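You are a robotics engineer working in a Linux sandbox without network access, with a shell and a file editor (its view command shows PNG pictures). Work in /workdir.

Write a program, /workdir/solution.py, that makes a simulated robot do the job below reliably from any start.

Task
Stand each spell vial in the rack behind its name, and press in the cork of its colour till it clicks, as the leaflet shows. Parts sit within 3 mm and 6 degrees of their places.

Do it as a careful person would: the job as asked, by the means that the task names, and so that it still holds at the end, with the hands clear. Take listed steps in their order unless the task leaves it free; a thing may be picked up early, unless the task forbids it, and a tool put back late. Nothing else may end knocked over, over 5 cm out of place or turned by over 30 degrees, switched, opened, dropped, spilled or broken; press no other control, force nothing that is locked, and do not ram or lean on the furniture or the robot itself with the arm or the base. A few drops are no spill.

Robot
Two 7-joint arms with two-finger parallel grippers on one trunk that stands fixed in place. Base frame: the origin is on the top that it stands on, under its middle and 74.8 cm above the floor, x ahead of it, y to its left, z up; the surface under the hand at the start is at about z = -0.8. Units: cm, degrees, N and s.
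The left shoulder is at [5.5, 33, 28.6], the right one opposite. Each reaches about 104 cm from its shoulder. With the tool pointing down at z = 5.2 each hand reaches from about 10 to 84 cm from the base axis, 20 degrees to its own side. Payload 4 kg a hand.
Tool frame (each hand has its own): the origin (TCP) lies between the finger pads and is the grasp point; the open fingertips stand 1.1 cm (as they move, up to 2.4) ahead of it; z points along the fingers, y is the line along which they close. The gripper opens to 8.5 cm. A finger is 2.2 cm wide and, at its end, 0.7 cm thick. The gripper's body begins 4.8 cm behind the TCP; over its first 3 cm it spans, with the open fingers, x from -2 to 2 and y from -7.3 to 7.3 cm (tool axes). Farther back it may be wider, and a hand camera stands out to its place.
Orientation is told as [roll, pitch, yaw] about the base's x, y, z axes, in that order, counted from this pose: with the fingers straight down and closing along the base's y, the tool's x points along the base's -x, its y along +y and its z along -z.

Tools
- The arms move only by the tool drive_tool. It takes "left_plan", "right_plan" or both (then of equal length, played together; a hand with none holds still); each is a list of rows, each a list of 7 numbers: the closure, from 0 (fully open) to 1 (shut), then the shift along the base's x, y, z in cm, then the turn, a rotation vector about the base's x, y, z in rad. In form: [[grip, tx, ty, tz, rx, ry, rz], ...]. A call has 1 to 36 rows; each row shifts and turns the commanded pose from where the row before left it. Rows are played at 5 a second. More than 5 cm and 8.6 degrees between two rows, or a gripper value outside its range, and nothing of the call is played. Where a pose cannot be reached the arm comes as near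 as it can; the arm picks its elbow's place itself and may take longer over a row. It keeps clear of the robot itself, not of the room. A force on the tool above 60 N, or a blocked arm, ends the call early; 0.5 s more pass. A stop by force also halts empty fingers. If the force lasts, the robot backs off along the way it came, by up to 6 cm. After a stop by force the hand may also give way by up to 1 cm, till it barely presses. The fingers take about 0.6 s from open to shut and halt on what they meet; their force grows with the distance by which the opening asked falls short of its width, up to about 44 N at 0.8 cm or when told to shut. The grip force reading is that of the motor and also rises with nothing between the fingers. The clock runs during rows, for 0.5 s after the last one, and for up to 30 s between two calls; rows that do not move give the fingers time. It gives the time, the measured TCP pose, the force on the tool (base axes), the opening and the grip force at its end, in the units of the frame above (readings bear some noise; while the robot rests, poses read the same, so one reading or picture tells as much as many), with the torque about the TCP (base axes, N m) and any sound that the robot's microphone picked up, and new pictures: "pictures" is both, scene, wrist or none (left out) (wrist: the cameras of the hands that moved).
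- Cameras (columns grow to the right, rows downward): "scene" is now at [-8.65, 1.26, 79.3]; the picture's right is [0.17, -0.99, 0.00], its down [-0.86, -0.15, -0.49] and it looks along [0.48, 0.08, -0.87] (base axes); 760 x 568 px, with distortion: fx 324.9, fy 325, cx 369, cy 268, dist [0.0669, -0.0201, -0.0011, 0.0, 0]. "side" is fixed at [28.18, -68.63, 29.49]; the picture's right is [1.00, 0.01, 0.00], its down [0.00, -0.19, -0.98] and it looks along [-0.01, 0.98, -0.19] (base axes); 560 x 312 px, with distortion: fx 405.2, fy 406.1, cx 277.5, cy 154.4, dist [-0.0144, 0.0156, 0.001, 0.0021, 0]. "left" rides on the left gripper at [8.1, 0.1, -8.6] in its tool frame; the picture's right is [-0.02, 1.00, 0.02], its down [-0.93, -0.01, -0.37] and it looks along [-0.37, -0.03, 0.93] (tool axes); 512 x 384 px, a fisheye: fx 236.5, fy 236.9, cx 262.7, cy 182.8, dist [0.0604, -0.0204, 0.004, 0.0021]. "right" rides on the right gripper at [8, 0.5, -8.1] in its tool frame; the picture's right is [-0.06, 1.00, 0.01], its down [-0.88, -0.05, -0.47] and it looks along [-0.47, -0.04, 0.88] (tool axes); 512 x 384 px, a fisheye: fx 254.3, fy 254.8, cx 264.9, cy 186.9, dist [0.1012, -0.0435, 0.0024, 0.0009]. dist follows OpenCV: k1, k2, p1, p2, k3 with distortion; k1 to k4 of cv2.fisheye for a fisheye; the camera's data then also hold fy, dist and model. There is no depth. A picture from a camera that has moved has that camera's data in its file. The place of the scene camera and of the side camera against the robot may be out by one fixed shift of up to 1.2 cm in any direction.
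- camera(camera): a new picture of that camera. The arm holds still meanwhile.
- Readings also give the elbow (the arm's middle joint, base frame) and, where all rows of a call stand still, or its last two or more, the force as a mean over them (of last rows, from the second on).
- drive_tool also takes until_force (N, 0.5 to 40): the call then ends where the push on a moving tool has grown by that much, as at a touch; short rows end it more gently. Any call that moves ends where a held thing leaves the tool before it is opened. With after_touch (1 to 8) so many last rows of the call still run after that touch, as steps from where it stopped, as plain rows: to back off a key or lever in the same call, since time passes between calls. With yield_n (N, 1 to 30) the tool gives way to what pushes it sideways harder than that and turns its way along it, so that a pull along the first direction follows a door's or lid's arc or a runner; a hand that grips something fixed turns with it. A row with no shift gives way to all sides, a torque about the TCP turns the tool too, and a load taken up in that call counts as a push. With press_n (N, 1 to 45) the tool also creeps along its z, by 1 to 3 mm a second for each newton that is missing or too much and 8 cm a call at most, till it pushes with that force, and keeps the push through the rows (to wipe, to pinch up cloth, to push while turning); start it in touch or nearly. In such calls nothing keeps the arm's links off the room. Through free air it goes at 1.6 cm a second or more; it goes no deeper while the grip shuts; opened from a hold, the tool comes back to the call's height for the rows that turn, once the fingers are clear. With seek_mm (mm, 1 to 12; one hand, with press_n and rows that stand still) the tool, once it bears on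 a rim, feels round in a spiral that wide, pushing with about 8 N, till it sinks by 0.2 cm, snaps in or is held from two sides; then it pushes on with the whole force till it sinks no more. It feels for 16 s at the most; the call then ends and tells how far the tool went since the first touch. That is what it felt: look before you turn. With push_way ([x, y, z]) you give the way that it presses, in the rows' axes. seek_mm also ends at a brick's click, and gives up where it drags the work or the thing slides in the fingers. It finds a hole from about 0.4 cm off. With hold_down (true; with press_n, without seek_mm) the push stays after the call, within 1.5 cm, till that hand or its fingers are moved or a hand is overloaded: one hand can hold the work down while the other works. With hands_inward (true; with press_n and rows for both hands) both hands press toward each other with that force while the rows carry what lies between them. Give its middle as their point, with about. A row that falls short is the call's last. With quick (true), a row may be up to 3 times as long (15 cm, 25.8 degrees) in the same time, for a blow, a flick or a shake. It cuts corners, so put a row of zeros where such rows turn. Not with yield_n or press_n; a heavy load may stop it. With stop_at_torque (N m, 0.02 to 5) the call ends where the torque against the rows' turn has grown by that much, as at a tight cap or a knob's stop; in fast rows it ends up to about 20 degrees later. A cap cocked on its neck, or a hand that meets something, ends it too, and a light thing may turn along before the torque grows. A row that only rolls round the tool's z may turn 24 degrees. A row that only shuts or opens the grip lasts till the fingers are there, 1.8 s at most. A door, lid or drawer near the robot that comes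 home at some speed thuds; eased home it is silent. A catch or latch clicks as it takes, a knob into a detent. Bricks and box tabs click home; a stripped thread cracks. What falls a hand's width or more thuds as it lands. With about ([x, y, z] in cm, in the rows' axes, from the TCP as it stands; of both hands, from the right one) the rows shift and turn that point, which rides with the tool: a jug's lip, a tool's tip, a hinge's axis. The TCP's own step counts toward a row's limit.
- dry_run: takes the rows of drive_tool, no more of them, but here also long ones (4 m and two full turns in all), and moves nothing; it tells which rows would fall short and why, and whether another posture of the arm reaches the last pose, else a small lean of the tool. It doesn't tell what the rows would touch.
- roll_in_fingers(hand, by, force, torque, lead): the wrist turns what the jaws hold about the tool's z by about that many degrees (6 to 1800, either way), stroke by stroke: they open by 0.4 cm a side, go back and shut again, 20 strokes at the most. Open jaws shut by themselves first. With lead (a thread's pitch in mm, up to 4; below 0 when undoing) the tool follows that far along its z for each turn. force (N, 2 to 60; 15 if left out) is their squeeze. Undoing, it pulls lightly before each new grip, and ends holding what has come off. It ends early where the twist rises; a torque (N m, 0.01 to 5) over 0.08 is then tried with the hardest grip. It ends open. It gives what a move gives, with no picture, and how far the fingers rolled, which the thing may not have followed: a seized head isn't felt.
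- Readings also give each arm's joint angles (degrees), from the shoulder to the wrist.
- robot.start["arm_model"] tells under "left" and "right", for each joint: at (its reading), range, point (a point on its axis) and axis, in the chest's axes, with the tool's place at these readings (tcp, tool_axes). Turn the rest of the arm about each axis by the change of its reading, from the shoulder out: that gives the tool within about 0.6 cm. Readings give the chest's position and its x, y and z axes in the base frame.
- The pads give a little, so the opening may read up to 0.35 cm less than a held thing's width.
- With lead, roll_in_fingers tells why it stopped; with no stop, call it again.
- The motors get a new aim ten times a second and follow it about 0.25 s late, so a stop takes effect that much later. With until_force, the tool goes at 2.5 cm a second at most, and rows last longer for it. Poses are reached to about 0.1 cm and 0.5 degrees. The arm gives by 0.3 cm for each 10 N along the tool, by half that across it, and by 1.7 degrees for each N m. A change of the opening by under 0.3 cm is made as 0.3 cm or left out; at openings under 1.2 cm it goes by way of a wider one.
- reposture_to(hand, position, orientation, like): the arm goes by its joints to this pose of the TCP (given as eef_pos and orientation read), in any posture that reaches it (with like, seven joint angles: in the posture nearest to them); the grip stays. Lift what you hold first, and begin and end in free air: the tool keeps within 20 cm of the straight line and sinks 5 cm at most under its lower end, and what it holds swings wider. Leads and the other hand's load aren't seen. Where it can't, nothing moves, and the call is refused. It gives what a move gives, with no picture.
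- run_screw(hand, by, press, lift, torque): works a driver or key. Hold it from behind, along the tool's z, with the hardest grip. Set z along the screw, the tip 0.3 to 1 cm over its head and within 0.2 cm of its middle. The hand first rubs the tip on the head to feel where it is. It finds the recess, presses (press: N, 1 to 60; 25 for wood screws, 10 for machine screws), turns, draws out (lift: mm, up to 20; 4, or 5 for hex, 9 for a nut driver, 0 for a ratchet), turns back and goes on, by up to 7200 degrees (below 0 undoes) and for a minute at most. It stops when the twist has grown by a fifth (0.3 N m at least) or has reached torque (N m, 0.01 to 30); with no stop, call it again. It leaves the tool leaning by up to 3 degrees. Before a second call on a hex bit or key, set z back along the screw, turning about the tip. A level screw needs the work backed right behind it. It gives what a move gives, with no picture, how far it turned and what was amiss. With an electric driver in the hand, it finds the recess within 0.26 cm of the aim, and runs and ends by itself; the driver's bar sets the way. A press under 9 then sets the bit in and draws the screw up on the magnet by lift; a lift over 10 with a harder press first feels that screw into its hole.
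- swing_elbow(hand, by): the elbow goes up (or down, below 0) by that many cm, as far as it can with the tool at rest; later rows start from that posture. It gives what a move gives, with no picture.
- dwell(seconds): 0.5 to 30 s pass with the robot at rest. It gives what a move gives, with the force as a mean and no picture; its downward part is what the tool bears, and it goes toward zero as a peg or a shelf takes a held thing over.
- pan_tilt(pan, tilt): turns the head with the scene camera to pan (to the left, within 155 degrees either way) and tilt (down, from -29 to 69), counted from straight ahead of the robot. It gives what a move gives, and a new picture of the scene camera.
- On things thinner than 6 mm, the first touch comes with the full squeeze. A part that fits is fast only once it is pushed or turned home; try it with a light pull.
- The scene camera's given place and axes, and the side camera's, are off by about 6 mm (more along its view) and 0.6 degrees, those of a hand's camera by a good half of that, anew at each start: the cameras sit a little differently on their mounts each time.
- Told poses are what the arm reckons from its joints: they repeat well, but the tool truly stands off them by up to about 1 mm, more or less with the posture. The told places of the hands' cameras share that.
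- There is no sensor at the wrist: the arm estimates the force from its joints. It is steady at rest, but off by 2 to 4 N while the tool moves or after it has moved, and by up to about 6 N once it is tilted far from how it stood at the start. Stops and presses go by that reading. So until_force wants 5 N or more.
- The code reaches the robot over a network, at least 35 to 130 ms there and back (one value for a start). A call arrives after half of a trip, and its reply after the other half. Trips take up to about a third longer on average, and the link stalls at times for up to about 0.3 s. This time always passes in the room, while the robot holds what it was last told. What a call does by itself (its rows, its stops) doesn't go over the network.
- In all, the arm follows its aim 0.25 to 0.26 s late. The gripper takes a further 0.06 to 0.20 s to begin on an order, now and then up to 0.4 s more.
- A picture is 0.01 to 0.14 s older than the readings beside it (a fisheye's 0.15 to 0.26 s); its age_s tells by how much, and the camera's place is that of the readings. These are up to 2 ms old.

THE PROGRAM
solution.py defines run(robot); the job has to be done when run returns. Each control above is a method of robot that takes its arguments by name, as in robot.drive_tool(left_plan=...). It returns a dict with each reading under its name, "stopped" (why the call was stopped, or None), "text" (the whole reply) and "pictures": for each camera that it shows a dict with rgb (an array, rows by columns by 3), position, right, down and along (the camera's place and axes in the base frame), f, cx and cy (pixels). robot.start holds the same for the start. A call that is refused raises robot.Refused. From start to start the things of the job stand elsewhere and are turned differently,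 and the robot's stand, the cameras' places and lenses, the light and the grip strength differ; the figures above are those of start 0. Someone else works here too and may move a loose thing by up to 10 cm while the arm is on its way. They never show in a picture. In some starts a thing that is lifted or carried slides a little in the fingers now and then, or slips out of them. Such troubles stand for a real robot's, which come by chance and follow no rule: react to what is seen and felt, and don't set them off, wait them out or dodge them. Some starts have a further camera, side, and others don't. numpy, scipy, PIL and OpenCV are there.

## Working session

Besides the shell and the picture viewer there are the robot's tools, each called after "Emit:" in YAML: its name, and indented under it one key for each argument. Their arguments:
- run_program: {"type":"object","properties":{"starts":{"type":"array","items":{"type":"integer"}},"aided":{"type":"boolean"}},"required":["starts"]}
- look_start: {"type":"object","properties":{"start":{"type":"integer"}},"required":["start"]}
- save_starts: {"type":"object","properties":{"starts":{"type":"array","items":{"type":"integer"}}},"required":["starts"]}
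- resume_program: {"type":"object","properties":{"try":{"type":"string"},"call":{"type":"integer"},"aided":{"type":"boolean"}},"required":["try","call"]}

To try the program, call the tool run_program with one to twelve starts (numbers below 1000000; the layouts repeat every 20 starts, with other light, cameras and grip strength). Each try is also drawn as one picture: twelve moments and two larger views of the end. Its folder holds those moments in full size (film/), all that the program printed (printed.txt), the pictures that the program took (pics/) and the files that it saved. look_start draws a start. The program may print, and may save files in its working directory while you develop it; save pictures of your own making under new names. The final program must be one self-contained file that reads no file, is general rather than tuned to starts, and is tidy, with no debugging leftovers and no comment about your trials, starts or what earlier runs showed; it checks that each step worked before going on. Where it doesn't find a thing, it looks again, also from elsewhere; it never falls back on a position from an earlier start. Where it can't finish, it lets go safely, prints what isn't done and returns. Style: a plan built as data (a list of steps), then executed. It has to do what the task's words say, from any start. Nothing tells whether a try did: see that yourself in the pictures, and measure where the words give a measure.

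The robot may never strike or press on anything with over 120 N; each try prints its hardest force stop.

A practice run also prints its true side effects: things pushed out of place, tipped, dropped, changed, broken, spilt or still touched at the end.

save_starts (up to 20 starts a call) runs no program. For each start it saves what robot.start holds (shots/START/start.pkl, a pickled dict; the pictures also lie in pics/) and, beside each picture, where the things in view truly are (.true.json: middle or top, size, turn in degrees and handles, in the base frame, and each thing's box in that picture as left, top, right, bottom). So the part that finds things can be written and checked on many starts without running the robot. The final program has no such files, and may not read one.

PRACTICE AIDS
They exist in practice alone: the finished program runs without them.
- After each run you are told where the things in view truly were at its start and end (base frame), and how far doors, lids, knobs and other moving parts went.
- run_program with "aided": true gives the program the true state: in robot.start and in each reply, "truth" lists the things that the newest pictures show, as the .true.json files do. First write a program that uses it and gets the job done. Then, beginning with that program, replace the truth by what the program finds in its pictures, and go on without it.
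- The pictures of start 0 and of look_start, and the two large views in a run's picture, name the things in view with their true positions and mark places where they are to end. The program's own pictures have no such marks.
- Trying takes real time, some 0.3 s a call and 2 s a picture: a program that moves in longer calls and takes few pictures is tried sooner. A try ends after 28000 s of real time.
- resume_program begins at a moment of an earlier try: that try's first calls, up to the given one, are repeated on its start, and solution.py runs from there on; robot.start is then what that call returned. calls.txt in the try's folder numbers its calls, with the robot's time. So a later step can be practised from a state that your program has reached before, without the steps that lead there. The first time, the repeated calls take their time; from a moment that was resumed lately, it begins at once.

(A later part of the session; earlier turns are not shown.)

```bash
cd /workdir && sed -n 1,520p solution.py
```

```text
"""Stand six spell vials in their rack and press in their corks. Units: cm, degrees, N."""
import copy
import functools
import itertools
from collections import defaultdict, namedtuple
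from contextlib import suppress
from dataclasses import dataclass, field, replace

import cv2
import numpy as np
from scipy.optimize import least_squares, linear_sum_assignment
from scipy.spatial import Delaunay, KDTree
from scipy.spatial.transform import Rotation

# ---------------------------------------------------------------- the kit

COLOUR_OF = {"salt": "black", "ash": "white", "sage": "green",
             "rose": "red", "lavender": "purple", "marigold": "yellow"}
NAMES = list(COLOUR_OF)

Item = namedtuple("Item", "name kind")
VIALS, CORKS = ([Item(name, kind) for name in NAMES] for kind in ("vial", "cork"))

# Heights count from a part's foot. Its core is the middle of its coloured band or cap.
HEIGHT = {"vial": 7.5, "cork": 2.4}
CORE = {"vial": 5.2, "cork": 1.75}
RADIUS = {"vial": 1.25, "cork": 1.3}
SINK = {"vial": 2.6, "cork": 1.1}
# The leans from upright at which a part can rest, each with the height of its core.
RESTS = {"vial": {0: 5.2, 35: 5.0, 53: 4.1, 90: 1.25, 130: 2.45},
         "cork": {0: 1.75, 65: 1.45, 90: 1.3, 180: 0.65}}
UNPROPPED = {"vial": (0, 90), "cork": (0, 65, 90, 180)}     # those that need nothing to lean on

# The rack's frame lies in the middle of its top: u along the holes, v from the names to the holes.
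RACK_HALF, RACK_HEIGHT = (16.0, 4.25), 3.6
HOLE_U, HOLE_V, HOLE_RADIUS = np.arange(-12.5, 13, 5), 1.6, 1.3
LABEL_HALF, NAME_V, PATCH_V = 2.2, (-3.7, -2.1), (-2.0, -0.9)
LEAFLET_HALF, LEAFLET_SLOPE, LEAFLET_LEAN, LEAFLET_DEPTH = 21.0, 29.7, 28.0, 19.0


class Trouble(Exception):
    """A step did not go as planned."""


class DeadEnd(Trouble):
    """Trying the step again at once would not help."""


def title(item):
    return f"the {item.name if item.kind == 'vial' else COLOUR_OF[item.name]} {item.kind}"


# ---------------------------------------------------------------- geometry

UP, LEVEL = np.eye(3)[2], np.eye(3)[:2]


def wrap(angle):
    return (angle + 180.0) % 360.0 - 180.0


def heading(yaw):
    return np.array([np.cos(np.radians(yaw)), np.sin(np.radians(yaw)), 0.0])


def bearing(vector):
    return float(np.degrees(np.arctan2(vector[1], vector[0])))


def unit(vectors):
    return vectors / (np.linalg.norm(vectors, axis=-1, keepdims=True) + 1e-12)


def angle_between(a, b):
    return float(np.degrees(np.arccos(np.clip(unit(a) @ unit(b), -1, 1))))


def apart(a, b):
    """Distance as seen from above."""
    return np.linalg.norm(a[..., :2] - b[..., :2], axis=-1)


def spread(reach, step):
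    """Even steps from about -reach to reach."""
    return step * np.arange(-round(reach / step), round(reach / step) + 1)


def spheres_at(centres, radius):
    """Rows of x, y, z and radius."""
    centres = np.reshape(centres, (-1, 3))
    return np.c_[centres, np.full(len(centres), radius)]


def by_cost(options):
    """Options (cost, ...) that are possible, the cheapest first."""
    return sorted((option for option in options if option[0] < np.inf), key=lambda option: option[0])


@dataclass
class Frame:
    """A level frame: u points along its yaw, v to the left of that."""
    origin: np.ndarray
    yaw: float

    def at(self, u, v, w=0.0):
        u, v, w = (np.asarray(a, float)[..., None] for a in (u, v, w))
        return self.origin + u * heading(self.yaw) + v * heading(self.yaw + 90) + w * UP

    def local(self, points):
        offset = points - self.origin
        return offset @ heading(self.yaw), offset @ heading(self.yaw + 90)


@dataclass
class Part:
    """Where a vial or a cork is: its core, and its axis from foot to top."""
    kind: str
    core: np.ndarray
    axis: np.ndarray = field(default_factory=UP.copy)

    def at(self, height):
        return self.core + (np.asarray(height, float)[..., None] - CORE[self.kind]) * self.axis

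    @property
    def lean(self):
        """The nearest of the leans at which it can rest."""
        return min(RESTS[self.kind], key=lambda lean: abs(lean - angle_between(self.axis, UP)))

    @property
    def lies(self):
        return 0 < self.lean < 180

    @property
    def ground(self):
        """The height of what it would rest on."""
        return self.core[2] - RESTS[self.kind][self.lean]

    def spheres(self):
        """A row of spheres along the axis, and small ones round the rim."""
        height, radius = HEIGHT[self.kind], RADIUS[self.kind]
        across = np.linalg.svd(self.axis[None])[2][1:]
        ring = np.array([heading(yaw)[:2] for yaw in range(0, 360, 45)]) @ across
        return np.vstack([spheres_at(self.at(np.linspace(0.6, height - radius, int(height))), radius + 0.05),
                          spheres_at(self.at(height - 0.35) + (radius - 0.3) * ring, 0.4)])


@dataclass
class Pose:
    """A pose of the TCP: tilted about the line along which the fingers close, then turned."""
    pos: np.ndarray
    yaw: float
    tilt: float = 0.0
    roll: float = 0.0

    @property
    def turn(self):
        return Rotation.from_euler("xyz", [self.roll, self.tilt, self.yaw], degrees=True)

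    @property
    def axes(self):
        """The tool's x, y and z as columns."""
        angles = np.radians([self.roll, self.tilt, self.yaw])
        (cr, cp, cy), (sr, sp, sy) = np.cos(angles), np.sin(angles)
        return np.array([[-cy * cp, cy * sp * sr - sy * cr, -cy * sp * cr - sy * sr],
                         [-sy * cp, sy * sp * sr + cy * cr, cy * sr - sy * sp * cr],
                         [sp, cp * sr, -cp * cr]])

    @property
    def eye(self):
        """About where the hand's camera is."""
        return self.pos + self.axes @ [8.0, 0.0, -8.4]

    def shifted(self, shift):
        return replace(self, pos=self.pos + shift)

    def raised(self, height):
        return self.shifted(height * UP)

    def backed(self, distance):
        return self.shifted(-distance * self.axes[:, 2])

    def to_base(self, part):
        return Part(part.kind, self.pos + self.axes @ part.core, self.axes @ part.axis)

    def to_tool(self, part):
        return Part(part.kind, (part.core - self.pos) @ self.axes, part.axis @ self.axes)

    def bringing(self, load, place):
        """The same turn of the hand, with the core of its load at a place."""
        return self.shifted(place - self.to_base(load).core)


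# ---------------------------------------------------------------- pictures

PLAIN_STEP = 0.3        # a step in tone that is plain to see


@dataclass
class Camera:
    """How a camera differs from its data: shift and turn on its mount, and gains against its cast."""
    mount: np.ndarray = field(default_factory=lambda: np.zeros(6))
    gains: np.ndarray = field(default_factory=lambda: np.ones(3, np.float32))


class View:
    """A picture, and where points of the room show in it."""

    def __init__(self, picture, camera):
        self.camera, self.raw = camera, np.array(picture["rgb"], np.float32)
        self.grey = cv2.GaussianBlur(self.raw.mean(2), (0, 0), 0.6)
        self.told_place = np.array(picture["position"], float)
        self.told_turn = Rotation.from_matrix(
            np.transpose([picture["right"], picture["down"], picture["along"]]))
        self.focal = np.array([picture["f"], picture["fy"]])
        self.centre = np.array([picture["cx"], picture["cy"]])
        self.dist, self.fisheye = np.array(picture["dist"]), picture["model"] == "fisheye"
        lit = cv2.convexHull(cv2.findNonZero(np.uint8(cv2.blur(self.grey, (5, 5)) > 30)))
        self.clear = cv2.erode(cv2.fillConvexPoly(0 * self.grey, lit, 1), np.ones((9, 9)))
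        self.remount()

    def remount(self):
        shift, turn = np.split(self.camera.mount, 2)
        self.place = self.told_place + self.told_turn.apply(shift)
        self.axes = (self.told_turn * Rotation.from_rotvec(turn, degrees=True)).as_matrix()

    def project(self, points):
        x, y, z = np.moveaxis((points - self.place) @ self.axes, -1, 0)
        k = self.dist
        if self.fisheye:
            radius = np.hypot(x, y) + 1e-9
            angle = np.minimum(np.arctan2(radius, z), 1.45)
            gain = angle * np.polyval([*k[::-1], 1], angle ** 2) / radius
            return np.stack([x * gain, y * gain], -1) * self.focal + self.centre
        z = np.maximum(z, 0.6 * np.hypot(x, y))
        x, y = x / z, y / z
        square = x * x + y * y
        gain = np.polyval([k[4], k[1], k[0], 1], square) + 2 * (k[2] * y + k[3] * x)
        bent = np.stack([x * gain + k[3] * square, y * gain + k[2] * square], -1)
        return bent * self.focal + self.centre

    def scale(self, points):
        """Pixels for each cm."""
        return self.focal[0] / np.linalg.norm(points - self.place, axis=-1)

    def hide(self, corners):
        """Mark what lies behind a convex body as not shown."""
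        cv2.fillConvexPoly(self.clear, cv2.convexHull(np.int32(self.project(corners))), 0)

    def without(self, spheres):
        """The same view, less the parts where bodies made of spheres show."""
        view, centres = copy.copy(self), spheres[:, :3]
        view.clear = self.clear.copy()
        for pixel, radius in zip(self.project(centres), 1.1 * spheres[:, 3] * self.scale(centres)):
            cv2.circle(view.clear, tuple(map(int, pixel)), int(radius) + 1, 0, -1)
        return view

    def shows(self, points):
        return read(self.clear, self.project(points))

    def colours(self, points):
        return read(self.raw, self.project(points)) * self.camera.gains

    def oddness(self):
        """How much each pixel stands out from its wider surroundings."""
        ground = np.float32(cv2.medianBlur(np.uint8(self.raw), 81))
        return cv2.GaussianBlur(contrast(self.raw, ground), (0, 0), 2.5)


def read(image, pixels):
    """An image's values at any array of pixel places; zero outside it."""
    flat = pixels.reshape(-1, 2).astype(np.float32)
    sheet = np.pad(flat, ((0, 1024 - len(flat) % 1024), (0, 0))).reshape(-1, 1024, 2)
    values = cv2.remap(image, sheet, None, cv2.INTER_LINEAR).reshape(-1, *image.shape[2:])
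    return values[:len(flat)].reshape(pixels.shape[:-1] + image.shape[2:])


def tone(colours):
    return np.log(colours + 20)


def contrast(a, b, plain_step=PLAIN_STEP):
    """How clearly two colours differ, from 0 to 1."""
    square = ((tone(a) - tone(b)) ** 2).sum(-1)
    return square / (square + plain_step ** 2)


def find_edges(view, points, tangents, reach):
    """Look within a reach of model edges for steps from dark (right) to bright (left).

    Gives which were found, and for these the pixel places and the normals.
    """
    pixels = view.project(points)
    normals = unit(view.project(points + 0.01 * tangents) - pixels)[:, ::-1] * [1, -1]
    span = np.maximum(reach * view.scale(points), 2.0)
    offsets = np.linspace(-1, 1, 41)[:, None] * (span[:, None] * normals)[:, None]
    places = pixels[:, None] + offsets
    bright, dark = (read(view.grey, places + side * normals[:, None]) for side in (1, -1))
    steps = bright - dark
    best, rows = steps.argmax(1), np.arange(len(points))
    strong = steps[rows, best] > 6 + 0.1 * dark[rows, best]
    found = strong & (best > 0) & (best < 40) & (read(view.clear, places).min(1) > 0.99)
    close = np.linalg.norm(offsets - offsets[rows, best, None], axis=2) < 1.5
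    weights = np.maximum(steps - 0.7 * steps[rows, best, None], 0) * close + 1e-9
    peaks = (places * weights[..., None]).sum(1) / weights.sum(1)[:, None]
    return found, peaks[found], normals[found]


# ---------------------------------------------------------------- the rack and the leaflet


def rack_edges():
    """The edges on the rack's top as rows of u, v and the way along them, the brighter side left."""
    edges = []
    for u in HOLE_U:
        for cos, sin, _ in map(heading, range(0, 360, 20)):
            edges.append((u + HOLE_RADIUS * cos, HOLE_V + HOLE_RADIUS * sin, sin, -cos))
        for along in u + np.linspace(-1.7, 1.7, 5):
            edges += [(along, NAME_V[0], 1, 0), (along, PATCH_V[1], -1, 0)]
        for v in np.linspace(NAME_V[0] + 0.3, NAME_V[1] - 0.25, 4):
            edges += [(u + LABEL_HALF, v, 0, 1), (u - LABEL_HALF, v, 0, -1)]
    return np.array(edges)


def rack_sketch(u, v):
    """How bright the rack and the table round it are, seen from above."""
    off = np.abs(u[..., None] - HOLE_U).min(-1)
    sketch = np.where((np.abs(u) < RACK_HALF[0]) & (np.abs(v) < RACK_HALF[1]), 0.3, 0.55)
    sketch[np.hypot(off, v - HOLE_V) < HOLE_RADIUS] = 0.1
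    sketch[(off < LABEL_HALF) & (NAME_V[0] < v) & (v < PATCH_V[1])] = 0.5
    sketch[(off < LABEL_HALF) & (NAME_V[0] < v) & (v < NAME_V[1])] = 0.85
    return cv2.GaussianBlur(np.float32(sketch), (0, 0), 0.7)


def spot_rack(view, near, reach, turns, cell=0.25):
    """The best match (score, frame) of the rack's sketch within a reach of a frame."""
    def grid(margin):
        return np.meshgrid(spread(17 + margin, cell), spread(4 + margin, cell))

    def crisp(image):
        """Brings out what repeats from hole to hole."""
        return image - 0.7 * cv2.blur(image, (round(5 / cell), 1))

    sketch, area, best = crisp(rack_sketch(*grid(0))), grid(reach), (0.0, near)
    grey = (view.grey - np.median(view.grey)) * view.clear
    for turn in turns:
        frame = Frame(near.origin, near.yaw + turn)
        from_above = crisp(read(grey, view.project(frame.at(*area))))
        from_above[:, ::2] += 3     # keeps the correlation defined where the picture is blank
        scores = cv2.matchTemplate(from_above, sketch, cv2.TM_CCOEFF_NORMED)
        _, score, _, corner = cv2.minMaxLoc(scores)
        if score > best[0]:
            best = score, Frame(frame.at(*(cell * np.array(corner) - reach)), frame.yaw)
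    return best


def fit_rack(views, rack, reaches, cameras=()):
    """Fit the rack's edges; with cameras, also its height and how they sit on their mounts.

    Gives the rack's frame and, for each view, the count of edges that agree.
    """
    def unpack(values):
        for camera, mount in zip(cameras, values[5:].reshape(-1, 6)):
            camera.mount = mount.copy()
        for view in views:
            view.remount()
        return Frame(rack.origin + values[:3] * [1, 1, bool(cameras)], rack.yaw + values[3])

    def misses(values):
        points, bleed = unpack(values).at(*edges[:2]), values[4]
        return [((view.project(points[found]) - pixels) * normals).sum(1) - bleed
                for view, (found, pixels, normals) in zip(views, seen)]

    edges, values = rack_edges().T, np.concatenate([np.zeros(5)] + [c.mount for c in cameras])
    for reach in reaches:
        frame = unpack(values)
        seen = [find_edges(view, frame.at(*edges[:2]), frame.at(*edges[2:]) - frame.origin, reach)
                for view in views]
        values = least_squares(lambda guess: np.concatenate(misses(guess) + [0.3 * guess]), values,
                               loss="cauchy", f_scale=2.5 * reach, max_nfev=30).x
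    return unpack(values), [int((np.abs(miss) < 0.8).sum()) for miss in misses(values)]


def rack_spheres(rack):
    top = rack.at(*np.meshgrid(np.linspace(-15.5, 15.5, 32), np.linspace(-3.75, 3.75, 7)), -0.55)
    sides = rack.at(*np.meshgrid(np.linspace(-14.5, 14.5, 20), [-2.7, 0, 2.7]), -2.2)
    return np.vstack([spheres_at(top, 0.7), spheres_at(sides, 1.6)])


def leaflet_points(leaflet, across, along):
    """Points on the leaflet's face, whose frame lies in the middle of its lower edge."""
    lean = np.radians(LEAFLET_LEAN)
    return leaflet.at(across, along * np.sin(lean), along * np.cos(lean))


def leaflet_spheres(leaflet):
    grid = np.meshgrid(np.linspace(-LEAFLET_HALF, LEAFLET_HALF, 22), np.linspace(0, LEAFLET_SLOPE, 15))
    return spheres_at(leaflet_points(leaflet, *grid), 1.2)


def spot_leaflet(views, near, reach, turns, cell):
    """The best match (score, frame) of the leaflet's white border within a reach of a frame."""
    def border(inset):
        across, along = np.linspace(-19, 19, 14), np.linspace(2, LEAFLET_SLOPE - 2, 10)
        return np.transpose([*itertools.product(across, (inset, LEAFLET_SLOPE - inset)),
                             *itertools.product((inset - LEAFLET_HALF, LEAFLET_HALF - inset), along)])

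    origins = near.at(*np.meshgrid(spread(reach, cell), spread(reach, cell))).reshape(-1, 1, 3)
    best = 0.0, near
    for turn in turns:
        frames, scores = Frame(origins, near.yaw + turn), 0
        inside, outside = (leaflet_points(frames, *border(inset)) for inset in (0.5, -0.6))
        for view in views:
            step = view.colours(inside).min(-1) - view.colours(outside).min(-1)
            votes = np.tanh(step / 50) * view.shows(inside) * view.shows(outside)
            scores = scores + votes.mean(1) / len(views)
        if scores.max() > best[0]:
            best = scores.max(), Frame(origins[scores.argmax(), 0], frames.yaw)
    return best


# ---------------------------------------------------------------- vials and corks in pictures

# Each stuff's colours with the rack as grey: flanks show all but the last, tops all but the first.
SHADES = {
    "black": [(20, 17, 14), (36, 32, 28), (76, 71, 67), (112, 107, 104)],
    "white": [(120, 110, 94), (160, 150, 133), (236, 230, 216), (252, 252, 252)],
    "green": [(12, 36, 12), (34, 80, 35), (84, 172, 94), (122, 217, 131)],
    "red": [(80, 20, 18), (125, 30, 36), (138, 38, 18), (200, 58, 34), (205, 50, 66), (242, 102, 100)],
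    "purple": [(46, 24, 45), (74, 37, 80), (150, 80, 190), (196, 120, 240)],
    "yellow": [(90, 63, 11), (165, 128, 28), (226, 194, 48), (244, 238, 125), (250, 252, 215)],
    "salt": [(38, 35, 34), (50, 46, 43), (88, 81, 74), (108, 102, 95)],
    "ash": [(84, 74, 62), (165, 161, 148), (190, 188, 177), (235, 235, 226)],
    "sage": [(56, 60, 36), (66, 70, 45), (112, 118, 85), (150, 161, 114)],
    "rose": [(82, 52, 45), (108, 62, 58), (150, 72, 77), (215, 100, 112)],
    "lavender": [(68, 57, 64), (84, 71, 86), (112, 96, 126), (165, 145, 192)],
    "marigold": [(96, 64, 40), (140, 94, 48), (184, 128, 52), (255, 210, 104)],
    "ring": [(45, 42, 38), (85, 76, 66), (135, 118, 98), (180, 165, 145)],
    "paper": [(120, 100, 74), (190, 168, 130), (252, 248, 225), (255, 255, 255)],
    "plug": [(90, 58, 34), (180, 125, 75), (245, 205, 150), (255, 235, 190)],
}
FAIR_SCORE = {"vial": 0.62, "cork": 0.76}   # what a part in plain sight scores before scaling
FEWEST_EDGES = 17       # a picture that shows fewer of a part's edges has less say
CAMOUFLAGE = 0.6        # how much fainter an edge may be where the ground has the surface's colour


@functools.cache
def likeness_table(surface, name):
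    """How much each colour (in steps of 4) looks like a surface of a named part, from 0 to 1."""
    stuff = {"band": COLOUR_OF[name], "cap": COLOUR_OF[name], "powder": name}.get(surface.split()[0], surface)
    ramps = [np.array(SHADES[stuff][1:] if surface.endswith("top") else SHADES[stuff][:-1])]
    if neighbour := {"ring": name, "cap brim": "paper"}.get(surface):     # thin ones get tinted
        ramps += [0.7 * ramps[0] + 0.3 * np.array(shade) for shade in SHADES[neighbour][:3]]
    levels = np.arange(2, 256, 4, dtype=np.float32)
    tones, least = tone(np.stack(np.meshgrid(levels, levels, levels, indexing="ij"), -1)), np.inf
    for ramp in ramps:
        for shade in tone(np.linspace(ramp[:-1], ramp[1:], 5).reshape(-1, 3)):
            off, leeway = tones - np.float32(shade), 0.045 + 0.2 * shade.std()
            least = np.minimum(least, off.var(-1) / leeway ** 2 + off.mean(-1) ** 2 / 0.25 ** 2)
    return np.float32(np.exp(-least / 2))


def likeness(colours, surface, name):
    steps = np.minimum(colours, 255).astype(np.uint8) // 4
    return likeness_table(surface, name)[tuple(np.moveaxis(steps, -1, 0))]


def read_order(views, rack):
    """Where along the rack each name's hole is, told by the coloured patch beside the name.

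    Glare bleaches the patches, so only how they differ from each other counts.
    """
    points = rack.at(HOLE_U[:, None] + spread(1.5, 0.5), np.mean(PATCH_V))
    samples = [np.where(view.shows(points)[..., None] > 0.99, view.colours(points), np.nan) for view in views]
    patches = np.nanmedian(np.hstack(samples), axis=1)
    if np.isnan(patches).any():
        raise Trouble("the rack's names are not all to be seen")
    paints = np.array([np.mean(SHADES[COLOUR_OF[name]], axis=0) for name in NAMES])
    return dict(zip(NAMES, HOLE_U[linear_sum_assignment(-paints @ patches.T)[1]]))


@functools.cache
def outline(kind):
    """A part's edges as seen from any side, grouped by the surface that they bound.

    Each row holds height, radius, the place round the axis (0 faces the eye, 1 is the flank,
    2 the back), the way into the surface (up, outward), the surface's depth, and how much the
    edge counts: always, when seen from above, and when seen from the side.
    """
    def arc(height, radius, places, way, depth, counts):
        return [(height, radius, place, *way, depth, *counts) for place in places]

    def flanks(heights, radius, counts):
        return [row for h in heights for row in arc(h, radius, (-1, 1), (0, -1), 0.5, counts)]

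    front, back, side = np.linspace(-0.7, 0.7, 5), np.linspace(1.1, 2.9, 9), (-0.6, 0, 2.5)
    if kind == "vial":
        edges = {"ring": arc(5.57, 1.24, back, (-1, -1), 0.1, (0, 3, 0)),
                 "powder top": arc(5.55, 0.93, np.linspace(0, 3.5, 8), (0, -1), 0.5, (-0.5, 2, 0)),
                 "powder": flanks((0.8, 1.5, 2.1), 0.92, (-0.8, 0, 2)),
                 "band": arc(5.55, 1.24, front, (-1, 0), 0.35, side)
                 + arc(4.8, 1.24, front[::2], (1, 0), 0.35, side) + flanks([5.2], 1.24, side),
                 "paper": arc(2.9, 1.24, front, (1, 0), 0.4, side) + flanks((3.2, 4.4), 1.24, side)}
    else:
        near, plug_side = back - 2, (-0.5, -1.5, 1.5)
        edges = {"cap top": arc(2.15, 1.25, back, (-1, -1), 0.5, (-0.3, 4, 0))
                 + arc(2.2, 1.22, front, (1, -1), 0.5, (0, 1.2, 0)),
                 "cap": arc(2.33, 1.1, front, (-1, 0), 0.5, (-9, 0, 10))
                 + arc(1.1, 1.27, near, (1, -1), 0.5, (1, 5, 0)) + flanks([1.7], 1.3, side),
                 "cap brim": arc(2.15, 1.25, near, (-1, -1), 0.3, (-0.3, -4, 0))
                 + arc(1.1, 1.27, (1.1, 1.35, 2.65, 2.9), (1, -1), 0.2, (-1.5, -4, 0)),
                 "plug": arc(0, 0.8, back[::2], (1, -1), 0.5, (0, -5, 0))
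                 + arc(0, 0.8, front[::2], (1, 0), 0.5, (-4, 0, 5)) + flanks((0.3, 0.7), 0.87, plug_side)
                 + arc(1.1, 0.9, front[::2], (-1, -1), 0.4, (0, -3, 0))}
    return {surface: np.array(rows) for surface, rows in edges.items()}


def probes(eye, feet, axes, edges, step):
    """For each pose and edge: points just inside, deeper in and just outside, and the edge's weight."""
    height, radius, place, up, outward, depth, always, above, aside = edges.T[..., None]
```

Emit:
run_program:
  starts: [1048,1085,1052,1101,1003,1056,1114,1150,1078,1050,1080,1075]

```text
start 1048: the program ran to its end; ended at 709 s after 359 calls; force stops 0; side effects: none; picture: runs/033_start1048/film.png
truly, at the start (base frame, cm): salt vial middle [14.0, 25.6, 3.3], turned -37.0 degrees; ash vial middle [23.1, -24.4, 3.3], turned -93.0 degrees; sage vial middle [24.1, 29.0, 3.3], turned 61.0 degrees; rose vial middle [16.7, -8.1, 3.3], turned -117.0 degrees; lavender vial middle [43.6, 29.6, 3.3], turned -75.0 degrees; marigold vial middle [37.9, -25.4, 3.3], turned -74.0 degrees; black cork middle [19.0, 1.4, 0.8], turned 97.0 degrees; white cork middle [20.5, 15.1, 0.8], turned -128.0 degrees; green cork middle [12.2, -2.4, 0.8], turned -60.0 degrees; red cork middle [21.2, 7.6, 0.8], turned -87.0 degrees; purple cork middle [40.7, 18.8, 0.8], turned -59.0 degrees; yellow cork middle [42.3, -3.6, 0.8], turned -46.0 degrees; leaflet middle [58.8, 5.3, 12.8], turned -79.0 degrees; vial rack middle [32.8, 4.2, 1.4], turned -86.0 degrees
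truly, at the end (base frame, cm): salt vial middle [33.6, 16.8, 4.3], turned -150.0 degrees; ash vial middle [34.0, 11.8, 4.3], turned -32.0 degrees; sage vial middle [34.3, 6.8, 4.3], turned -21.0 degrees; rose vial middle [34.7, 1.8, 4.3], turned -65.0 degrees; lavender vial middle [35.0, -3.2, 4.3], turned 36.0 degrees; marigold vial middle [35.3, -8.2, 4.3], turned -22.0 degrees; black cork middle [33.6, 16.8, 8.2], turned 115.0 degrees; white cork middle [34.0, 11.8, 8.2], turned 172.0 degrees; green cork middle [34.3, 6.8, 8.2], turned -115.0 degrees; red cork middle [34.7, 1.8, 8.2], turned -145.0 degrees; purple cork middle [35.0, -3.2, 8.2], turned -83.0 degrees; yellow cork middle [35.3, -8.2, 8.2], turned -86.0 degrees
All vials stand corked in the rack.

start 1085: the program ran to its end; ended at 941 s after 504 calls; force stops 0; side effects: none; picture: runs/033_start1085/film.png
truly, at the start (base frame, cm): salt vial middle [13.8, 45.5, 2.8], turned 117.0 degrees; ash vial middle [37.4, 3.2, 2.8], turned 92.0 degrees; sage vial middle [22.0, 40.7, 2.8], turned -163.0 degrees; rose vial middle [18.7, -1.2, 2.8], turned -64.0 degrees; lavender vial middle [31.4, 50.3, 2.8], turned -96.0 degrees; marigold vial middle [32.2, 1.8, 2.8], turned 131.0 degrees; black cork middle [16.0, 16.3, 0.2], turned -68.0 degrees; white cork middle [14.5, 34.9, 0.2], turned -61.0 degrees; green cork middle [20.4, 9.5, 0.2], turned -81.0 degrees; red cork middle [14.1, 30.2, 0.2], turned -93.0 degrees; purple cork middle [39.6, 23.9, 0.2], turned -111.0 degrees; yellow cork middle [38.9, 18.0, 0.2], turned -96.0 degrees; vial rack middle [31.2, 22.4, 0.8], turned -91.0 degrees; leaflet middle [53.1, 29.8, 12.3], turned -77.0 degrees; candle cup middle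 [37.5, -28.5, 0.2], turned -105.0 degrees
truly, at the end (base frame, cm): salt vial middle [33.1, 34.9, 3.8], turned 55.0 degrees; ash vial middle [33.0, 29.9, 3.8], turned 33.0 degrees; sage vial middle [32.9, 24.9, 3.8], turned -124.0 degrees; rose vial middle [32.7, 19.9, 3.8], turned -123.0 degrees; lavender vial middle [32.6, 15.0, 3.8], turned -39.0 degrees; marigold vial middle [32.5, 9.9, 3.8], turned -169.0 degrees; black cork middle [33.1, 34.9, 7.7], turned -32.0 degrees; white cork middle [33.0, 29.9, 7.7], turned -128.0 degrees; green cork middle [32.9, 24.9, 7.7], turned -129.0 degrees; red cork middle [32.7, 19.9, 7.7], turned -156.0 degrees; purple cork middle [32.6, 15.0, 7.7], turned -177.0 degrees; yellow cork middle [32.5, 9.9, 7.7], turned -157.0 degrees
fit: no arm has a clear way there
fit: no arm has a clear way there
fit: no arm has a clear way there
fit: no arm has a clear way there
All vials stand corked in the rack.

start 1052: the program ran to its end; ended at 631 s after 338 calls; force stops 0; side effects: none; picture: runs/033_start1052/film.png
truly, at the start (base frame, cm): salt vial middle [9.3, 13.9, 2.8], turned 155.0 degrees; ash vial middle [28.3, -16.0, 2.8], turned -91.0 degrees; sage vial middle [24.5, 41.0, 2.8], turned 166.0 degrees; rose vial middle [34.9, -11.6, 2.8], turned -80.0 degrees; lavender vial middle [16.2, 31.9, 2.8], turned -88.0 degrees; marigold vial middle [44.0, -15.4, 2.8], turned -108.0 degrees; black cork middle [16.5, 7.6, 0.2], turned -59.0 degrees; white cork middle [11.7, 25.3, 0.2], turned -87.0 degrees; green cork middle [9.7, 2.4, 0.2], turned -51.0 degrees; red cork middle [10.9, 8.5, 0.2], turned -68.0 degrees; purple cork middle [36.2, 10.4, 0.2], turned -113.0 degrees; yellow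 cork middle [42.6, 2.5, 0.2], turned -81.0 degrees; leaflet middle [54.2, 10.2, 12.3], turned -76.0 degrees; vial rack middle [28.3, 8.8, 0.8], turned -77.0 degrees; votive candle middle [49.4, -38.8, 0.8], turned -25.0 degrees; candle cup middle [37.9, -39.9, 0.2], turned -88.0 degrees
truly, at the end (base frame, cm): salt vial middle [27.0, 21.4, 3.8], turned 148.0 degrees; ash vial middle [28.2, 16.5, 3.8], turned -118.0 degrees; sage vial middle [29.3, 11.6, 3.8], turned -166.0 degrees; rose vial middle [30.4, 6.8, 3.8], turned -127.0 degrees; lavender vial middle [31.6, 1.9, 3.8], turned -152.0 degrees; marigold vial middle [32.7, -2.9, 3.8], turned -143.0 degrees; black cork middle [27.0, 21.4, 7.6], turned -97.0 degrees; white cork middle [28.2, 16.5, 7.6], turned -95.0 degrees; green cork middle [29.3, 11.6, 7.6], turned -113.0 degrees; red cork middle [30.4, 6.8, 7.6], turned -115.0 degrees; purple cork middle [31.6, 1.9, 7.6], turned -158.0 degrees; yellow cork middle [32.7, -2.9, 7.6], turned -141.0 degrees
fit: no arm has a clear way there
All vials stand corked in the rack.

start 1101: the program ran to its end; ended at 594 s after 309 calls; force stops 0; side effects: none; picture: runs/033_start1101/film.png
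truly, at the start (base frame, cm): salt vial middle [30.3, 30.3, 2.9], turned -83.0 degrees; ash vial middle [39.5, -22.1, 2.9], turned -73.0 degrees; sage vial middle [34.5, 27.9, 2.9], turned 98.0 degrees; rose vial middle [23.6, -22.3, 2.9], turned -66.0 degrees; lavender vial middle [38.2, 34.3, 2.9], turned -100.0 degrees; marigold vial middle [50.3, -17.0, 2.9], turned -85.0 degrees; black cork middle [17.7, 4.4, 0.4], turned -105.0 degrees; white cork middle [21.0, 20.0, 0.4], turned -124.0 degrees; green cork middle [23.4, -0.2, 0.4], turned -93.0 degrees; red cork middle [22.1, 11.7, 0.4], turned -77.0 degrees; purple cork middle [47.0, 10.4, 0.4], turned -25.0 degrees; yellow cork middle [47.2, -9.1, 0.4], turned -101.0 degrees; leaflet middle [61.8, 6.6, 12.4], turned -93.0 degrees; vial rack middle [35.2, 7.3, 1.0], turned -93.0 degrees
truly, at the end (base frame, cm): salt vial middle [37.5, 19.7, 3.9], turned -80.0 degrees; ash vial middle [37.3, 14.7, 3.9], turned -118.0 degrees; sage vial middle [36.9, 9.7, 3.9], turned 29.0 degrees; rose vial middle [36.6, 4.8, 3.9], turned -7.0 degrees; lavender vial middle [36.4, -0.2, 3.9], turned -140.0 degrees; marigold vial middle [36.1, -5.2, 3.9], turned -26.0 degrees; black cork middle [37.5, 19.7, 7.8], turned -133.0 degrees; white cork middle [37.3, 14.7, 7.8], turned 177.0 degrees; green cork middle [36.9, 9.7, 7.8], turned -154.0 degrees; red cork middle [36.6, 4.8, 7.8], turned -139.0 degrees; purple cork middle [36.4, -0.2, 7.8], turned -27.0 degrees; yellow cork middle [36.1, -5.2, 7.8], turned -150.0 degrees
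All vials stand corked in the rack.

start 1003: the program ran to its end; ended at 680 s after 339 calls; force stops 0; side effects: none; picture: runs/033_start1003/film.png
truly, at the start (base frame, cm): salt vial middle [5.2, 22.4, 3.3], turned -63.0 degrees; ash vial middle [46.2, -5.6, 3.3], turned -78.0 degrees; sage vial middle [13.6, 27.5, 3.3], turned 160.0 degrees; rose vial middle [18.6, -14.5, 3.3], turned 55.0 degrees; lavender vial middle [30.2, 34.3, 3.3], turned -70.0 degrees; marigold vial middle [45.8, -11.2, 3.3], turned -122.0 degrees; black cork middle [17.3, 9.4, 0.7], turned 37.0 degrees; white cork middle [24.1, 31.6, 0.7], turned 173.0 degrees; green cork middle [18.9, -3.4, 0.7], turned -87.0 degrees; red cork middle [18.7, 14.8, 0.7], turned -117.0 degrees; purple cork middle [38.7, 29.7, 0.7], turned 23.0 degrees; yellow cork middle [45.5, 8.0, 0.7], turned -85.0 degrees; vial rack middle [31.8, 10.2, 1.3], turned -76.0 degrees; leaflet middle [58.6, 13.9, 12.8], turned -76.0 degrees
truly, at the end (base frame, cm): salt vial middle [30.2, 22.8, 4.3], turned -95.0 degrees; ash vial middle [31.5, 17.9, 4.3], turned 159.0 degrees; sage vial middle [32.7, 13.1, 4.3], turned 111.0 degrees; rose vial middle [34.0, 8.3, 4.3], turned 112.0 degrees; lavender vial middle [35.2, 3.4, 4.3], turned -11.0 degrees; marigold vial middle [36.4, -1.4, 4.3], turned -162.0 degrees; black cork middle [30.2, 22.8, 8.1], turned -32.0 degrees; white cork middle [31.5, 17.9, 8.1], turned 106.0 degrees; green cork middle [32.7, 13.1, 8.1], turned -139.0 degrees; red cork middle [34.0, 8.3, 8.1], turned -169.0 degrees; purple cork middle [35.2, 3.4, 8.1], turned -27.0 degrees; yellow cork middle [36.4, -1.4, 8.1], turned -93.0 degrees
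fit: the right arm fell short of its goal
All vials stand corked in the rack.

start 1056: the program ran to its end; ended at 608 s after 309 calls; force stops 0; side effects: none; picture: runs/033_start1056/film.png
truly, at the start (base frame, cm): salt vial middle [31.8, 27.7, 3.1], turned -87.0 degrees; ash vial middle [40.8, -27.5, 3.1], turned 161.0 degrees; sage vial middle [28.1, 23.8, 3.1], turned -76.0 degrees; rose vial middle [28.1, -18.3, 3.1], turned -124.0 degrees; lavender vial middle [44.1, 18.6, 3.1], turned -49.0 degrees; marigold vial middle [39.7, -15.9, 3.1], turned -86.0 degrees; black cork middle [18.0, -3.2, 0.5], turned -51.0 degrees; white cork middle [19.1, 20.5, 0.5], turned -79.0 degrees; green cork middle [21.4, 2.7, 0.5], turned -93.0 degrees; red cork middle [24.5, 8.9, 0.5], turned -101.0 degrees; purple cork middle [44.2, -3.7, 0.5], turned 173.0 degrees; yellow cork middle [43.5, -10.0, 0.5], turned -13.0 degrees; leaflet middle [58.3, 0.7, 12.6], turned -97.0 degrees; vial rack middle [32.4, 2.3, 1.1], turned -96.0 degrees
truly, at the end (base frame, cm): salt vial middle [35.3, 14.5, 4.1], turned -94.0 degrees; ash vial middle [34.7, 9.6, 4.1], turned 120.0 degrees; sage vial middle [34.2, 4.6, 4.1], turned -129.0 degrees; rose vial middle [33.7, -0.3, 4.1], turned -57.0 degrees; lavender vial middle [33.2, -5.3, 4.1], turned -4.0 degrees; marigold vial middle [32.7, -10.3, 4.1], turned -17.0 degrees; black cork middle [35.3, 14.5, 7.9], turned -36.0 degrees; white cork middle [34.7, 9.6, 7.9], turned -131.0 degrees; green cork middle [34.2, 4.6, 7.9], turned -143.0 degrees; red cork middle [33.7, -0.3, 7.9], turned -158.0 degrees; purple cork middle [33.2, -5.3, 7.9], turned 103.0 degrees; yellow cork middle [32.7, -10.3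, 7.9], turned -73.0 degrees
All vials stand corked in the rack.

start 1114: the program ran to its end; ended at 653 s after 340 calls; force stops 0; side effects: none; picture: runs/033_start1114/film.png
truly, at the start (base frame, cm): salt vial middle [18.9, 32.6, 3.3], turned -118.0 degrees; ash vial middle [31.6, -14.2, 3.3], turned -18.0 degrees; sage vial middle [30.7, 33.8, 3.3], turned -81.0 degrees; rose vial middle [17.8, -13.9, 3.3], turned -132.0 degrees; lavender vial middle [42.5, 32.8, 3.3], turned -90.0 degrees; marigold vial middle [43.9, -14.7, 3.3], turned -117.0 degrees; black cork middle [20.9, 13.6, 0.7], turned -102.0 degrees; white cork middle [27.2, 26.1, 0.7], turned 114.0 degrees; green cork middle [20.4, -3.4, 0.7], turned 65.0 degrees; red cork middle [27.8, 7.3, 0.7], turned 4.0 degrees; purple cork middle [48.2, 20.1, 0.7], turned -130.0 degrees; yellow cork middle [46.8, 3.7, 0.7], turned -67.0 degrees; vial rack middle [35.0, 9.5, 1.3], turned -92.0 degrees; leaflet middle [61.6, 13.6, 12.8], turned -91.0 degrees
truly, at the end (base frame, cm): salt vial middle [37.0, 22.0, 4.3], turned 106.0 degrees; ash vial middle [36.8, 17.0, 4.3], turned -75.0 degrees; sage vial middle [36.7, 12.0, 4.3], turned -65.0 degrees; rose vial middle [36.5, 7.0, 4.3], turned -71.0 degrees; lavender vial middle [36.3, 2.0, 4.3], turned 10.0 degrees; marigold vial middle [36.2, -3.0, 4.3], turned -57.0 degrees; black cork middle [37.0, 22.0, 8.2], turned -151.0 degrees; white cork middle [36.8, 17.0, 8.2], turned 52.0 degrees; green cork middle [36.7, 12.0, 8.2], turned 5.0 degrees; red cork middle [36.5, 7.0, 8.2], turned -46.0 degrees; purple cork middle [36.3, 2.0, 8.2], turned -148.0 degrees; yellow cork middle [36.2, -3.0, 8.2], turned -76.0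 degrees
All vials stand corked in the rack.

start 1150: the program ran to its end; ended at 674 s after 342 calls; force stops 0; side effects: none; picture: runs/033_start1150/film.png
truly, at the start (base frame, cm): salt vial middle [22.4, 33.9, 3.4], turned -174.0 degrees; ash vial middle [40.5, -9.2, 3.4], turned -102.0 degrees; sage vial middle [30.5, 33.9, 3.4], turned -86.0 degrees; rose vial middle [34.9, -14.3, 3.4], turned -94.0 degrees; lavender vial middle [40.0, 36.9, 3.4], turned -36.0 degrees; marigold vial middle [32.6, -8.9, 3.4], turned -5.0 degrees; black cork middle [26.0, 12.4, 0.9], turned -75.0 degrees; white cork middle [17.3, 17.5, 0.9], turned -92.0 degrees; green cork middle [29.9, -0.8, 0.9], turned -98.0 degrees; red cork middle [27.3, 27.7, 0.9], turned -53.0 degrees; purple cork middle [44.7, 18.9, 0.9], turned -94.0 degrees; yellow cork middle [44.5, 13.6, 0.9], turned -91.0 degrees; vial rack middle [36.0, 15.4, 1.5], turned -84.0 degrees; leaflet middle [62.5, 8.0, 12.9], turned -81.0 degrees
truly, at the end (base frame, cm): salt vial middle [36.4, 28.0, 4.4], turned 66.0 degrees; ash vial middle [36.9, 23.0, 4.4], turned -162.0 degrees; sage vial middle [37.4, 18.1, 4.4], turned -70.0 degrees; rose vial middle [37.9, 13.1, 4.4], turned -129.0 degrees; lavender vial middle [38.4, 8.1, 4.4], turned 16.0 degrees; marigold vial middle [38.8, 3.1, 4.4], turned -65.0 degrees; black cork middle [36.4, 28.0, 8.3], turned -117.0 degrees; white cork middle [36.9, 23.0, 8.3], turned -149.0 degrees; green cork middle [37.4, 18.1, 8.3], turned -154.0 degrees; red cork middle [37.9, 13.1, 8.3], turned -109.0 degrees; purple cork middle [38.4, 8.1, 8.3], turned -82.0 degrees; yellow cork middle [38.8, 3.1, 8.3], turned -41.0 degrees
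fit: the right arm fell short of its goal
All vials stand corked in the rack.

start 1078: the program ran to its end; ended at 685 s after 360 calls; force stops 0; side effects: none; picture: runs/033_start1078/film.png
truly, at the start (base frame, cm): salt vial middle [21.2, 20.0, 2.9], turned -123.0 degrees; ash vial middle [42.2, -31.1, 2.9], turned -132.0 degrees; sage vial middle [31.8, 34.4, 2.9], turned -86.0 degrees; rose vial middle [11.9, -10.8, 2.9], turned -107.0 degrees; lavender vial middle [47.9, 16.9, 2.9], turned -128.0 degrees; marigold vial middle [45.6, -23.4, 2.9], turned -61.0 degrees; black cork middle [26.7, 4.4, 0.3], turned -101.0 degrees; white cork middle [15.6, 9.0, 0.3], turned -123.0 degrees; green cork middle [22.2, -10.4, 0.3], turned -95.0 degrees; red cork middle [21.7, 6.4, 0.3], turned 132.0 degrees; purple cork middle [48.4, 10.6, 0.3], turned -103.0 degrees; yellow cork middle [40.8, -13.2, 0.3], turned 143.0 degrees; leaflet middle [62.0, 2.5, 12.4], turned -100.0 degrees; vial rack middle [36.1, 1.7, 0.9], turned -104.0 degrees
truly, at the end (base frame, cm): salt vial middle [40.8, 13.4, 3.9], turned -117.0 degrees; ash vial middle [39.5, 8.6, 3.9], turned -173.0 degrees; sage vial middle [38.3, 3.8, 3.9], turned -82.0 degrees; rose vial middle [37.0, -1.1, 3.9], turned -43.0 degrees; lavender vial middle [35.9, -6.0, 3.9], turned -96.0 degrees; marigold vial middle [34.7, -10.8, 3.9], turned 5.0 degrees; black cork middle [40.8, 13.4, 7.8], turned -49.0 degrees; white cork middle [39.5, 8.6, 7.8], turned -166.0 degrees; green cork middle [38.3, 3.8, 7.8], turned -39.0 degrees; red cork middle [37.0, -1.1, 7.8], turned 88.0 degrees; purple cork middle [35.9, -6.0, 7.8], turned -135.0 degrees; yellow cork middle [34.7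, -10.8, 7.8], turned 91.0 degrees
fit: the green cork is not where it was
All vials stand corked in the rack.

start 1050: the program ran to its end; ended at 697 s after 374 calls; force stops 0; side effects: none; picture: runs/033_start1050/film.png
truly, at the start (base frame, cm): salt vial middle [22.4, 33.9, 2.9], turned -174.0 degrees; ash vial middle [40.5, -9.2, 2.9], turned -102.0 degrees; sage vial middle [30.5, 33.9, 2.9], turned -86.0 degrees; rose vial middle [34.9, -14.3, 2.9], turned -94.0 degrees; lavender vial middle [40.0, 36.9, 2.9], turned -36.0 degrees; marigold vial middle [32.6, -8.9, 2.9], turned -5.0 degrees; black cork middle [26.0, 12.4, 0.3], turned -75.0 degrees; white cork middle [17.3, 17.5, 0.3], turned -92.0 degrees; green cork middle [29.9, -0.8, 0.3], turned -98.0 degrees; red cork middle [27.3, 27.7, 0.3], turned -53.0 degrees; purple cork middle [44.7, 18.9, 0.3], turned -94.0 degrees; yellow cork middle [44.5, 13.6, 0.3], turned -91.0 degrees; vial rack middle [36.0, 15.4, 0.9], turned -84.0 degrees; leaflet middle [62.5, 8.0, 12.4], turned -81.0 degrees
truly, at the end (base frame, cm): salt vial middle [36.4, 28.1, 3.9], turned 66.0 degrees; ash vial middle [36.8, 23.0, 3.9], turned -161.0 degrees; sage vial middle [37.4, 18.1, 3.9], turned -79.0 degrees; rose vial middle [37.8, 13.1, 3.9], turned -129.0 degrees; lavender vial middle [38.4, 8.1, 3.9], turned -56.0 degrees; marigold vial middle [38.9, 3.1, 3.9], turned 60.0 degrees; black cork middle [36.4, 28.1, 7.7], turned -143.0 degrees; white cork middle [36.8, 23.0, 7.7], turned -154.0 degrees; green cork middle [37.4, 18.1, 7.7], turned -155.0 degrees; red cork middle [37.8, 13.1, 7.7], turned -108.0 degrees; purple cork middle [38.4, 8.1, 7.7], turned -83.0 degrees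; yellow cork middle [38.9, 3.1, 7.7], turned -47.0 degrees
fit: the right arm fell short of its goal
All vials stand corked in the rack.

start 1080: the program ran to its end; ended at 647 s after 346 calls; force stops 0; side effects: none; picture: runs/033_start1080/film.png
truly, at the start (base frame, cm): salt vial middle [28.2, 35.5, 2.8], turned -138.0 degrees; ash vial middle [46.6, -9.9, 2.8], turned -94.0 degrees; sage vial middle [20.3, 30.4, 2.8], turned 67.0 degrees; rose vial middle [17.6, 1.4, 2.8], turned 91.0 degrees; lavender vial middle [48.6, 35.0, 2.8], turned -146.0 degrees; marigold vial middle [38.4, -16.5, 2.8], turned 162.0 degrees; black cork middle [18.8, 13.3, 0.3], turned -99.0 degrees; white cork middle [39.6, 28.3, 0.3], turned -112.0 degrees; green cork middle [26.7, -8.1, 0.3], turned -114.0 degrees; red cork middle [27.9, 4.6, 0.3], turned -86.0 degrees; purple cork middle [46.1, 13.9, 0.3], turned -90.0 degrees; yellow cork middle [44.5, 4.4, 0.3], turned 30.0 degrees; vial rack middle [36.7, 9.5, 0.9], turned -97.0 degrees; leaflet middle [63.5, 3.8, 12.3], turned -97.0 degrees
truly, at the end (base frame, cm): salt vial middle [39.8, 21.7, 3.8], turned 171.0 degrees; ash vial middle [39.2, 16.8, 3.8], turned -154.0 degrees; sage vial middle [38.6, 11.8, 3.8], turned -135.0 degrees; rose vial middle [38.0, 6.9, 3.8], turned 28.0 degrees; lavender vial middle [37.4, 1.9, 3.8], turned -54.0 degrees; marigold vial middle [36.8, -3.1, 3.8], turned -130.0 degrees; black cork middle [39.8, 21.7, 7.7], turned -151.0 degrees; white cork middle [39.2, 16.8, 7.7], turned -92.0 degrees; green cork middle [38.6, 11.8, 7.7], turned -163.0 degrees; red cork middle [38.0, 6.9, 7.7], turned -140.0 degrees; purple cork middle [37.4, 1.9, 7.7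], turned -130.0 degrees; yellow cork middle [36.8, -3.1, 7.7], turned -23.0 degrees
All vials stand corked in the rack.

start 1075: the program ran to its end; ended at 726 s after 367 calls; force stops 0; side effects: none; picture: runs/033_start1075/film.png
truly, at the start (base frame, cm): salt vial middle [31.3, 19.1, 3.1], turned 33.0 degrees; ash vial middle [22.0, -36.0, 3.1], turned -71.0 degrees; sage vial middle [28.5, 12.6, 3.1], turned -140.0 degrees; rose vial middle [16.5, -17.6, 3.1], turned -133.0 degrees; lavender vial middle [45.9, 4.9, 3.1], turned -109.0 degrees; marigold vial middle [35.0, -31.8, 3.1], turned -131.0 degrees; black cork middle [17.3, -13.1, 0.5], turned -22.0 degrees; white cork middle [17.7, 4.2, 0.5], turned -114.0 degrees; green cork middle [25.7, -27.0, 0.5], turned -100.0 degrees; red cork middle [23.1, -2.4, 0.5], turned -32.0 degrees; purple cork middle [43.3, -12.9, 0.5], turned -82.0 degrees; yellow cork middle [43.5, -17.7, 0.5], turned -135.0 degrees; leaflet middle [59.7, -12.3, 12.6], turned -103.0 degrees; vial rack middle [34.9, -7.6, 1.1], turned -98.0 degrees
truly, at the end (base frame, cm): salt vial middle [38.3, 4.5, 4.1], turned 5.0 degrees; ash vial middle [37.6, -0.4, 4.1], turned 90.0 degrees; sage vial middle [36.8, -5.4, 4.1], turned -73.0 degrees; rose vial middle [36.1, -10.3, 4.1], turned -78.0 degrees; lavender vial middle [35.3, -15.2, 4.1], turned -62.0 degrees; marigold vial middle [34.6, -20.2, 4.1], turned -80.0 degrees; black cork middle [38.3, 4.5, 7.9], turned 22.0 degrees; white cork middle [37.6, -0.4, 7.9], turned -157.0 degrees; green cork middle [36.8, -5.4, 7.9], turned -50.0 degrees; red cork middle [36.1, -10.3, 7.9], turned 16.0 degrees; purple cork middle [35.3, -15.2, 7.9],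 turned -136.0 degrees; yellow cork middle [34.6, -20.2, 7.9], turned -102.0 degrees
fit: the purple cork is not where it was
All vials stand corked in the rack.
```

```bash
cd /workdir && cat dev/check.py && python dev/check.py <<'EOF'
1048 32.8 4.2 1.4 -86 33.6 16.8 34.0 11.8 34.3 6.8 34.7 1.8 35.0 -3.2 35.3 -8.2 4.3 8.2
1085 31.2 22.4 0.8 -91 33.1 34.9 33.0 29.9 32.9 24.9 32.7 19.9 32.6 15.0 32.5 9.9 3.8 7.7
1052 28.3 8.8 0.8 -77 27.0 21.4 28.2 16.5 29.3 11.6 30.4 6.8 31.6 1.9 32.7 -2.9 3.8 7.6
1101 35.2 7.3 1.0 -93 37.5 19.7 37.3 14.7 36.9 9.7 36.6 4.8 36.4 -0.2 36.1 -5.2 3.9 7.8
1003 31.8 10.2 1.3 -76 30.2 22.8 31.5 17.9 32.7 13.1 34.0 8.3 35.2 3.4 36.4 -1.4 4.3 8.1
1056 32.4 2.3 1.1 -96 35.3 14.5 34.7 9.6 34.2 4.6 33.7 -0.3 33.2 -5.3 32.7 -10.3 4.1 7.9
1114 35.0 9.5 1.3 -92 37.0 22.0 36.8 17.0 36.7 12.0 36.5 7.0 36.3 2.0 36.2 -3.0 4.3 8.2
1150 36.0 15.4 1.5 -84 36.4 28.0 36.9 23.0 37.4 18.1 37.9 13.1 38.4 8.1 38.8 3.1 4.4 8.3
1078 36.1 1.7 0.9 -104 40.8 13.4 39.5 8.6 38.3 3.8 37.0 -1.1 35.9 -6.0 34.7 -10.8 3.9 7.8
1050 36.0 15.4 0.9 -84 36.4 28.1 36.8 23.0 37.4 18.1 37.8 13.1 38.4 8.1 38.9 3.1 3.9 7.7
1080 36.7 9.5 0.9 -97 39.8 21.7 39.2 16.8 38.6 11.8 38.0 6.9 37.4 1.9 36.8 -3.1 3.8 7.7
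1075 34.9 -7.6 1.1 -98 38.3 4.5 37.6 -0.4 36.8 -5.4 36.1 -10.3 35.3 -15.2 34.6 -20.2 4.1 7.9
EOF
```

```text
import numpy as np,sys
for line in sys.stdin:
    n=[float(x) for x in line.split()]
    if not n: continue
    s,(x,y,z,yaw),v,(vz,cz)=int(n[0]),n[1:5],np.reshape(n[5:17],(6,2)),n[17:]
    a=np.radians(yaw); U=np.array([np.cos(a),np.sin(a)]); V=np.array([-U[1],U[0]])
    holes=np.array([x,y])+np.arange(-12.5,13,5)[:,None]*U+1.6*V
    print(s,'worst off hole %.1f mm'%(10*np.linalg.norm(v-holes,axis=1).max()),'vial over rack %.1f'%(vz-z),'cork over vial %.1f'%(cz-vz))
1048 worst off hole 1.3 mm vial over rack 2.9 cork over vial 3.9
1085 worst off hole 1.4 mm vial over rack 3.0 cork over vial 3.9
1052 worst off hole 1.2 mm vial over rack 3.0 cork over vial 3.8
1101 worst off hole 1.1 mm vial over rack 2.9 cork over vial 3.9
1003 worst off hole 1.5 mm vial over rack 3.0 cork over vial 3.8
1056 worst off hole 0.8 mm vial over rack 3.0 cork over vial 3.8
1114 worst off hole 0.9 mm vial over rack 3.0 cork over vial 3.9
1150 worst off hole 1.2 mm vial over rack 2.9 cork over vial 3.9
1078 worst off hole 1.3 mm vial over rack 3.0 cork over vial 3.9
1050 worst off hole 1.5 mm vial over rack 3.0 cork over vial 3.8
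1080 worst off hole 0.8 mm vial over rack 2.9 cork over vial 3.9
1075 worst off hole 1.5 mm vial over rack 3.0 cork over vial 3.8
```

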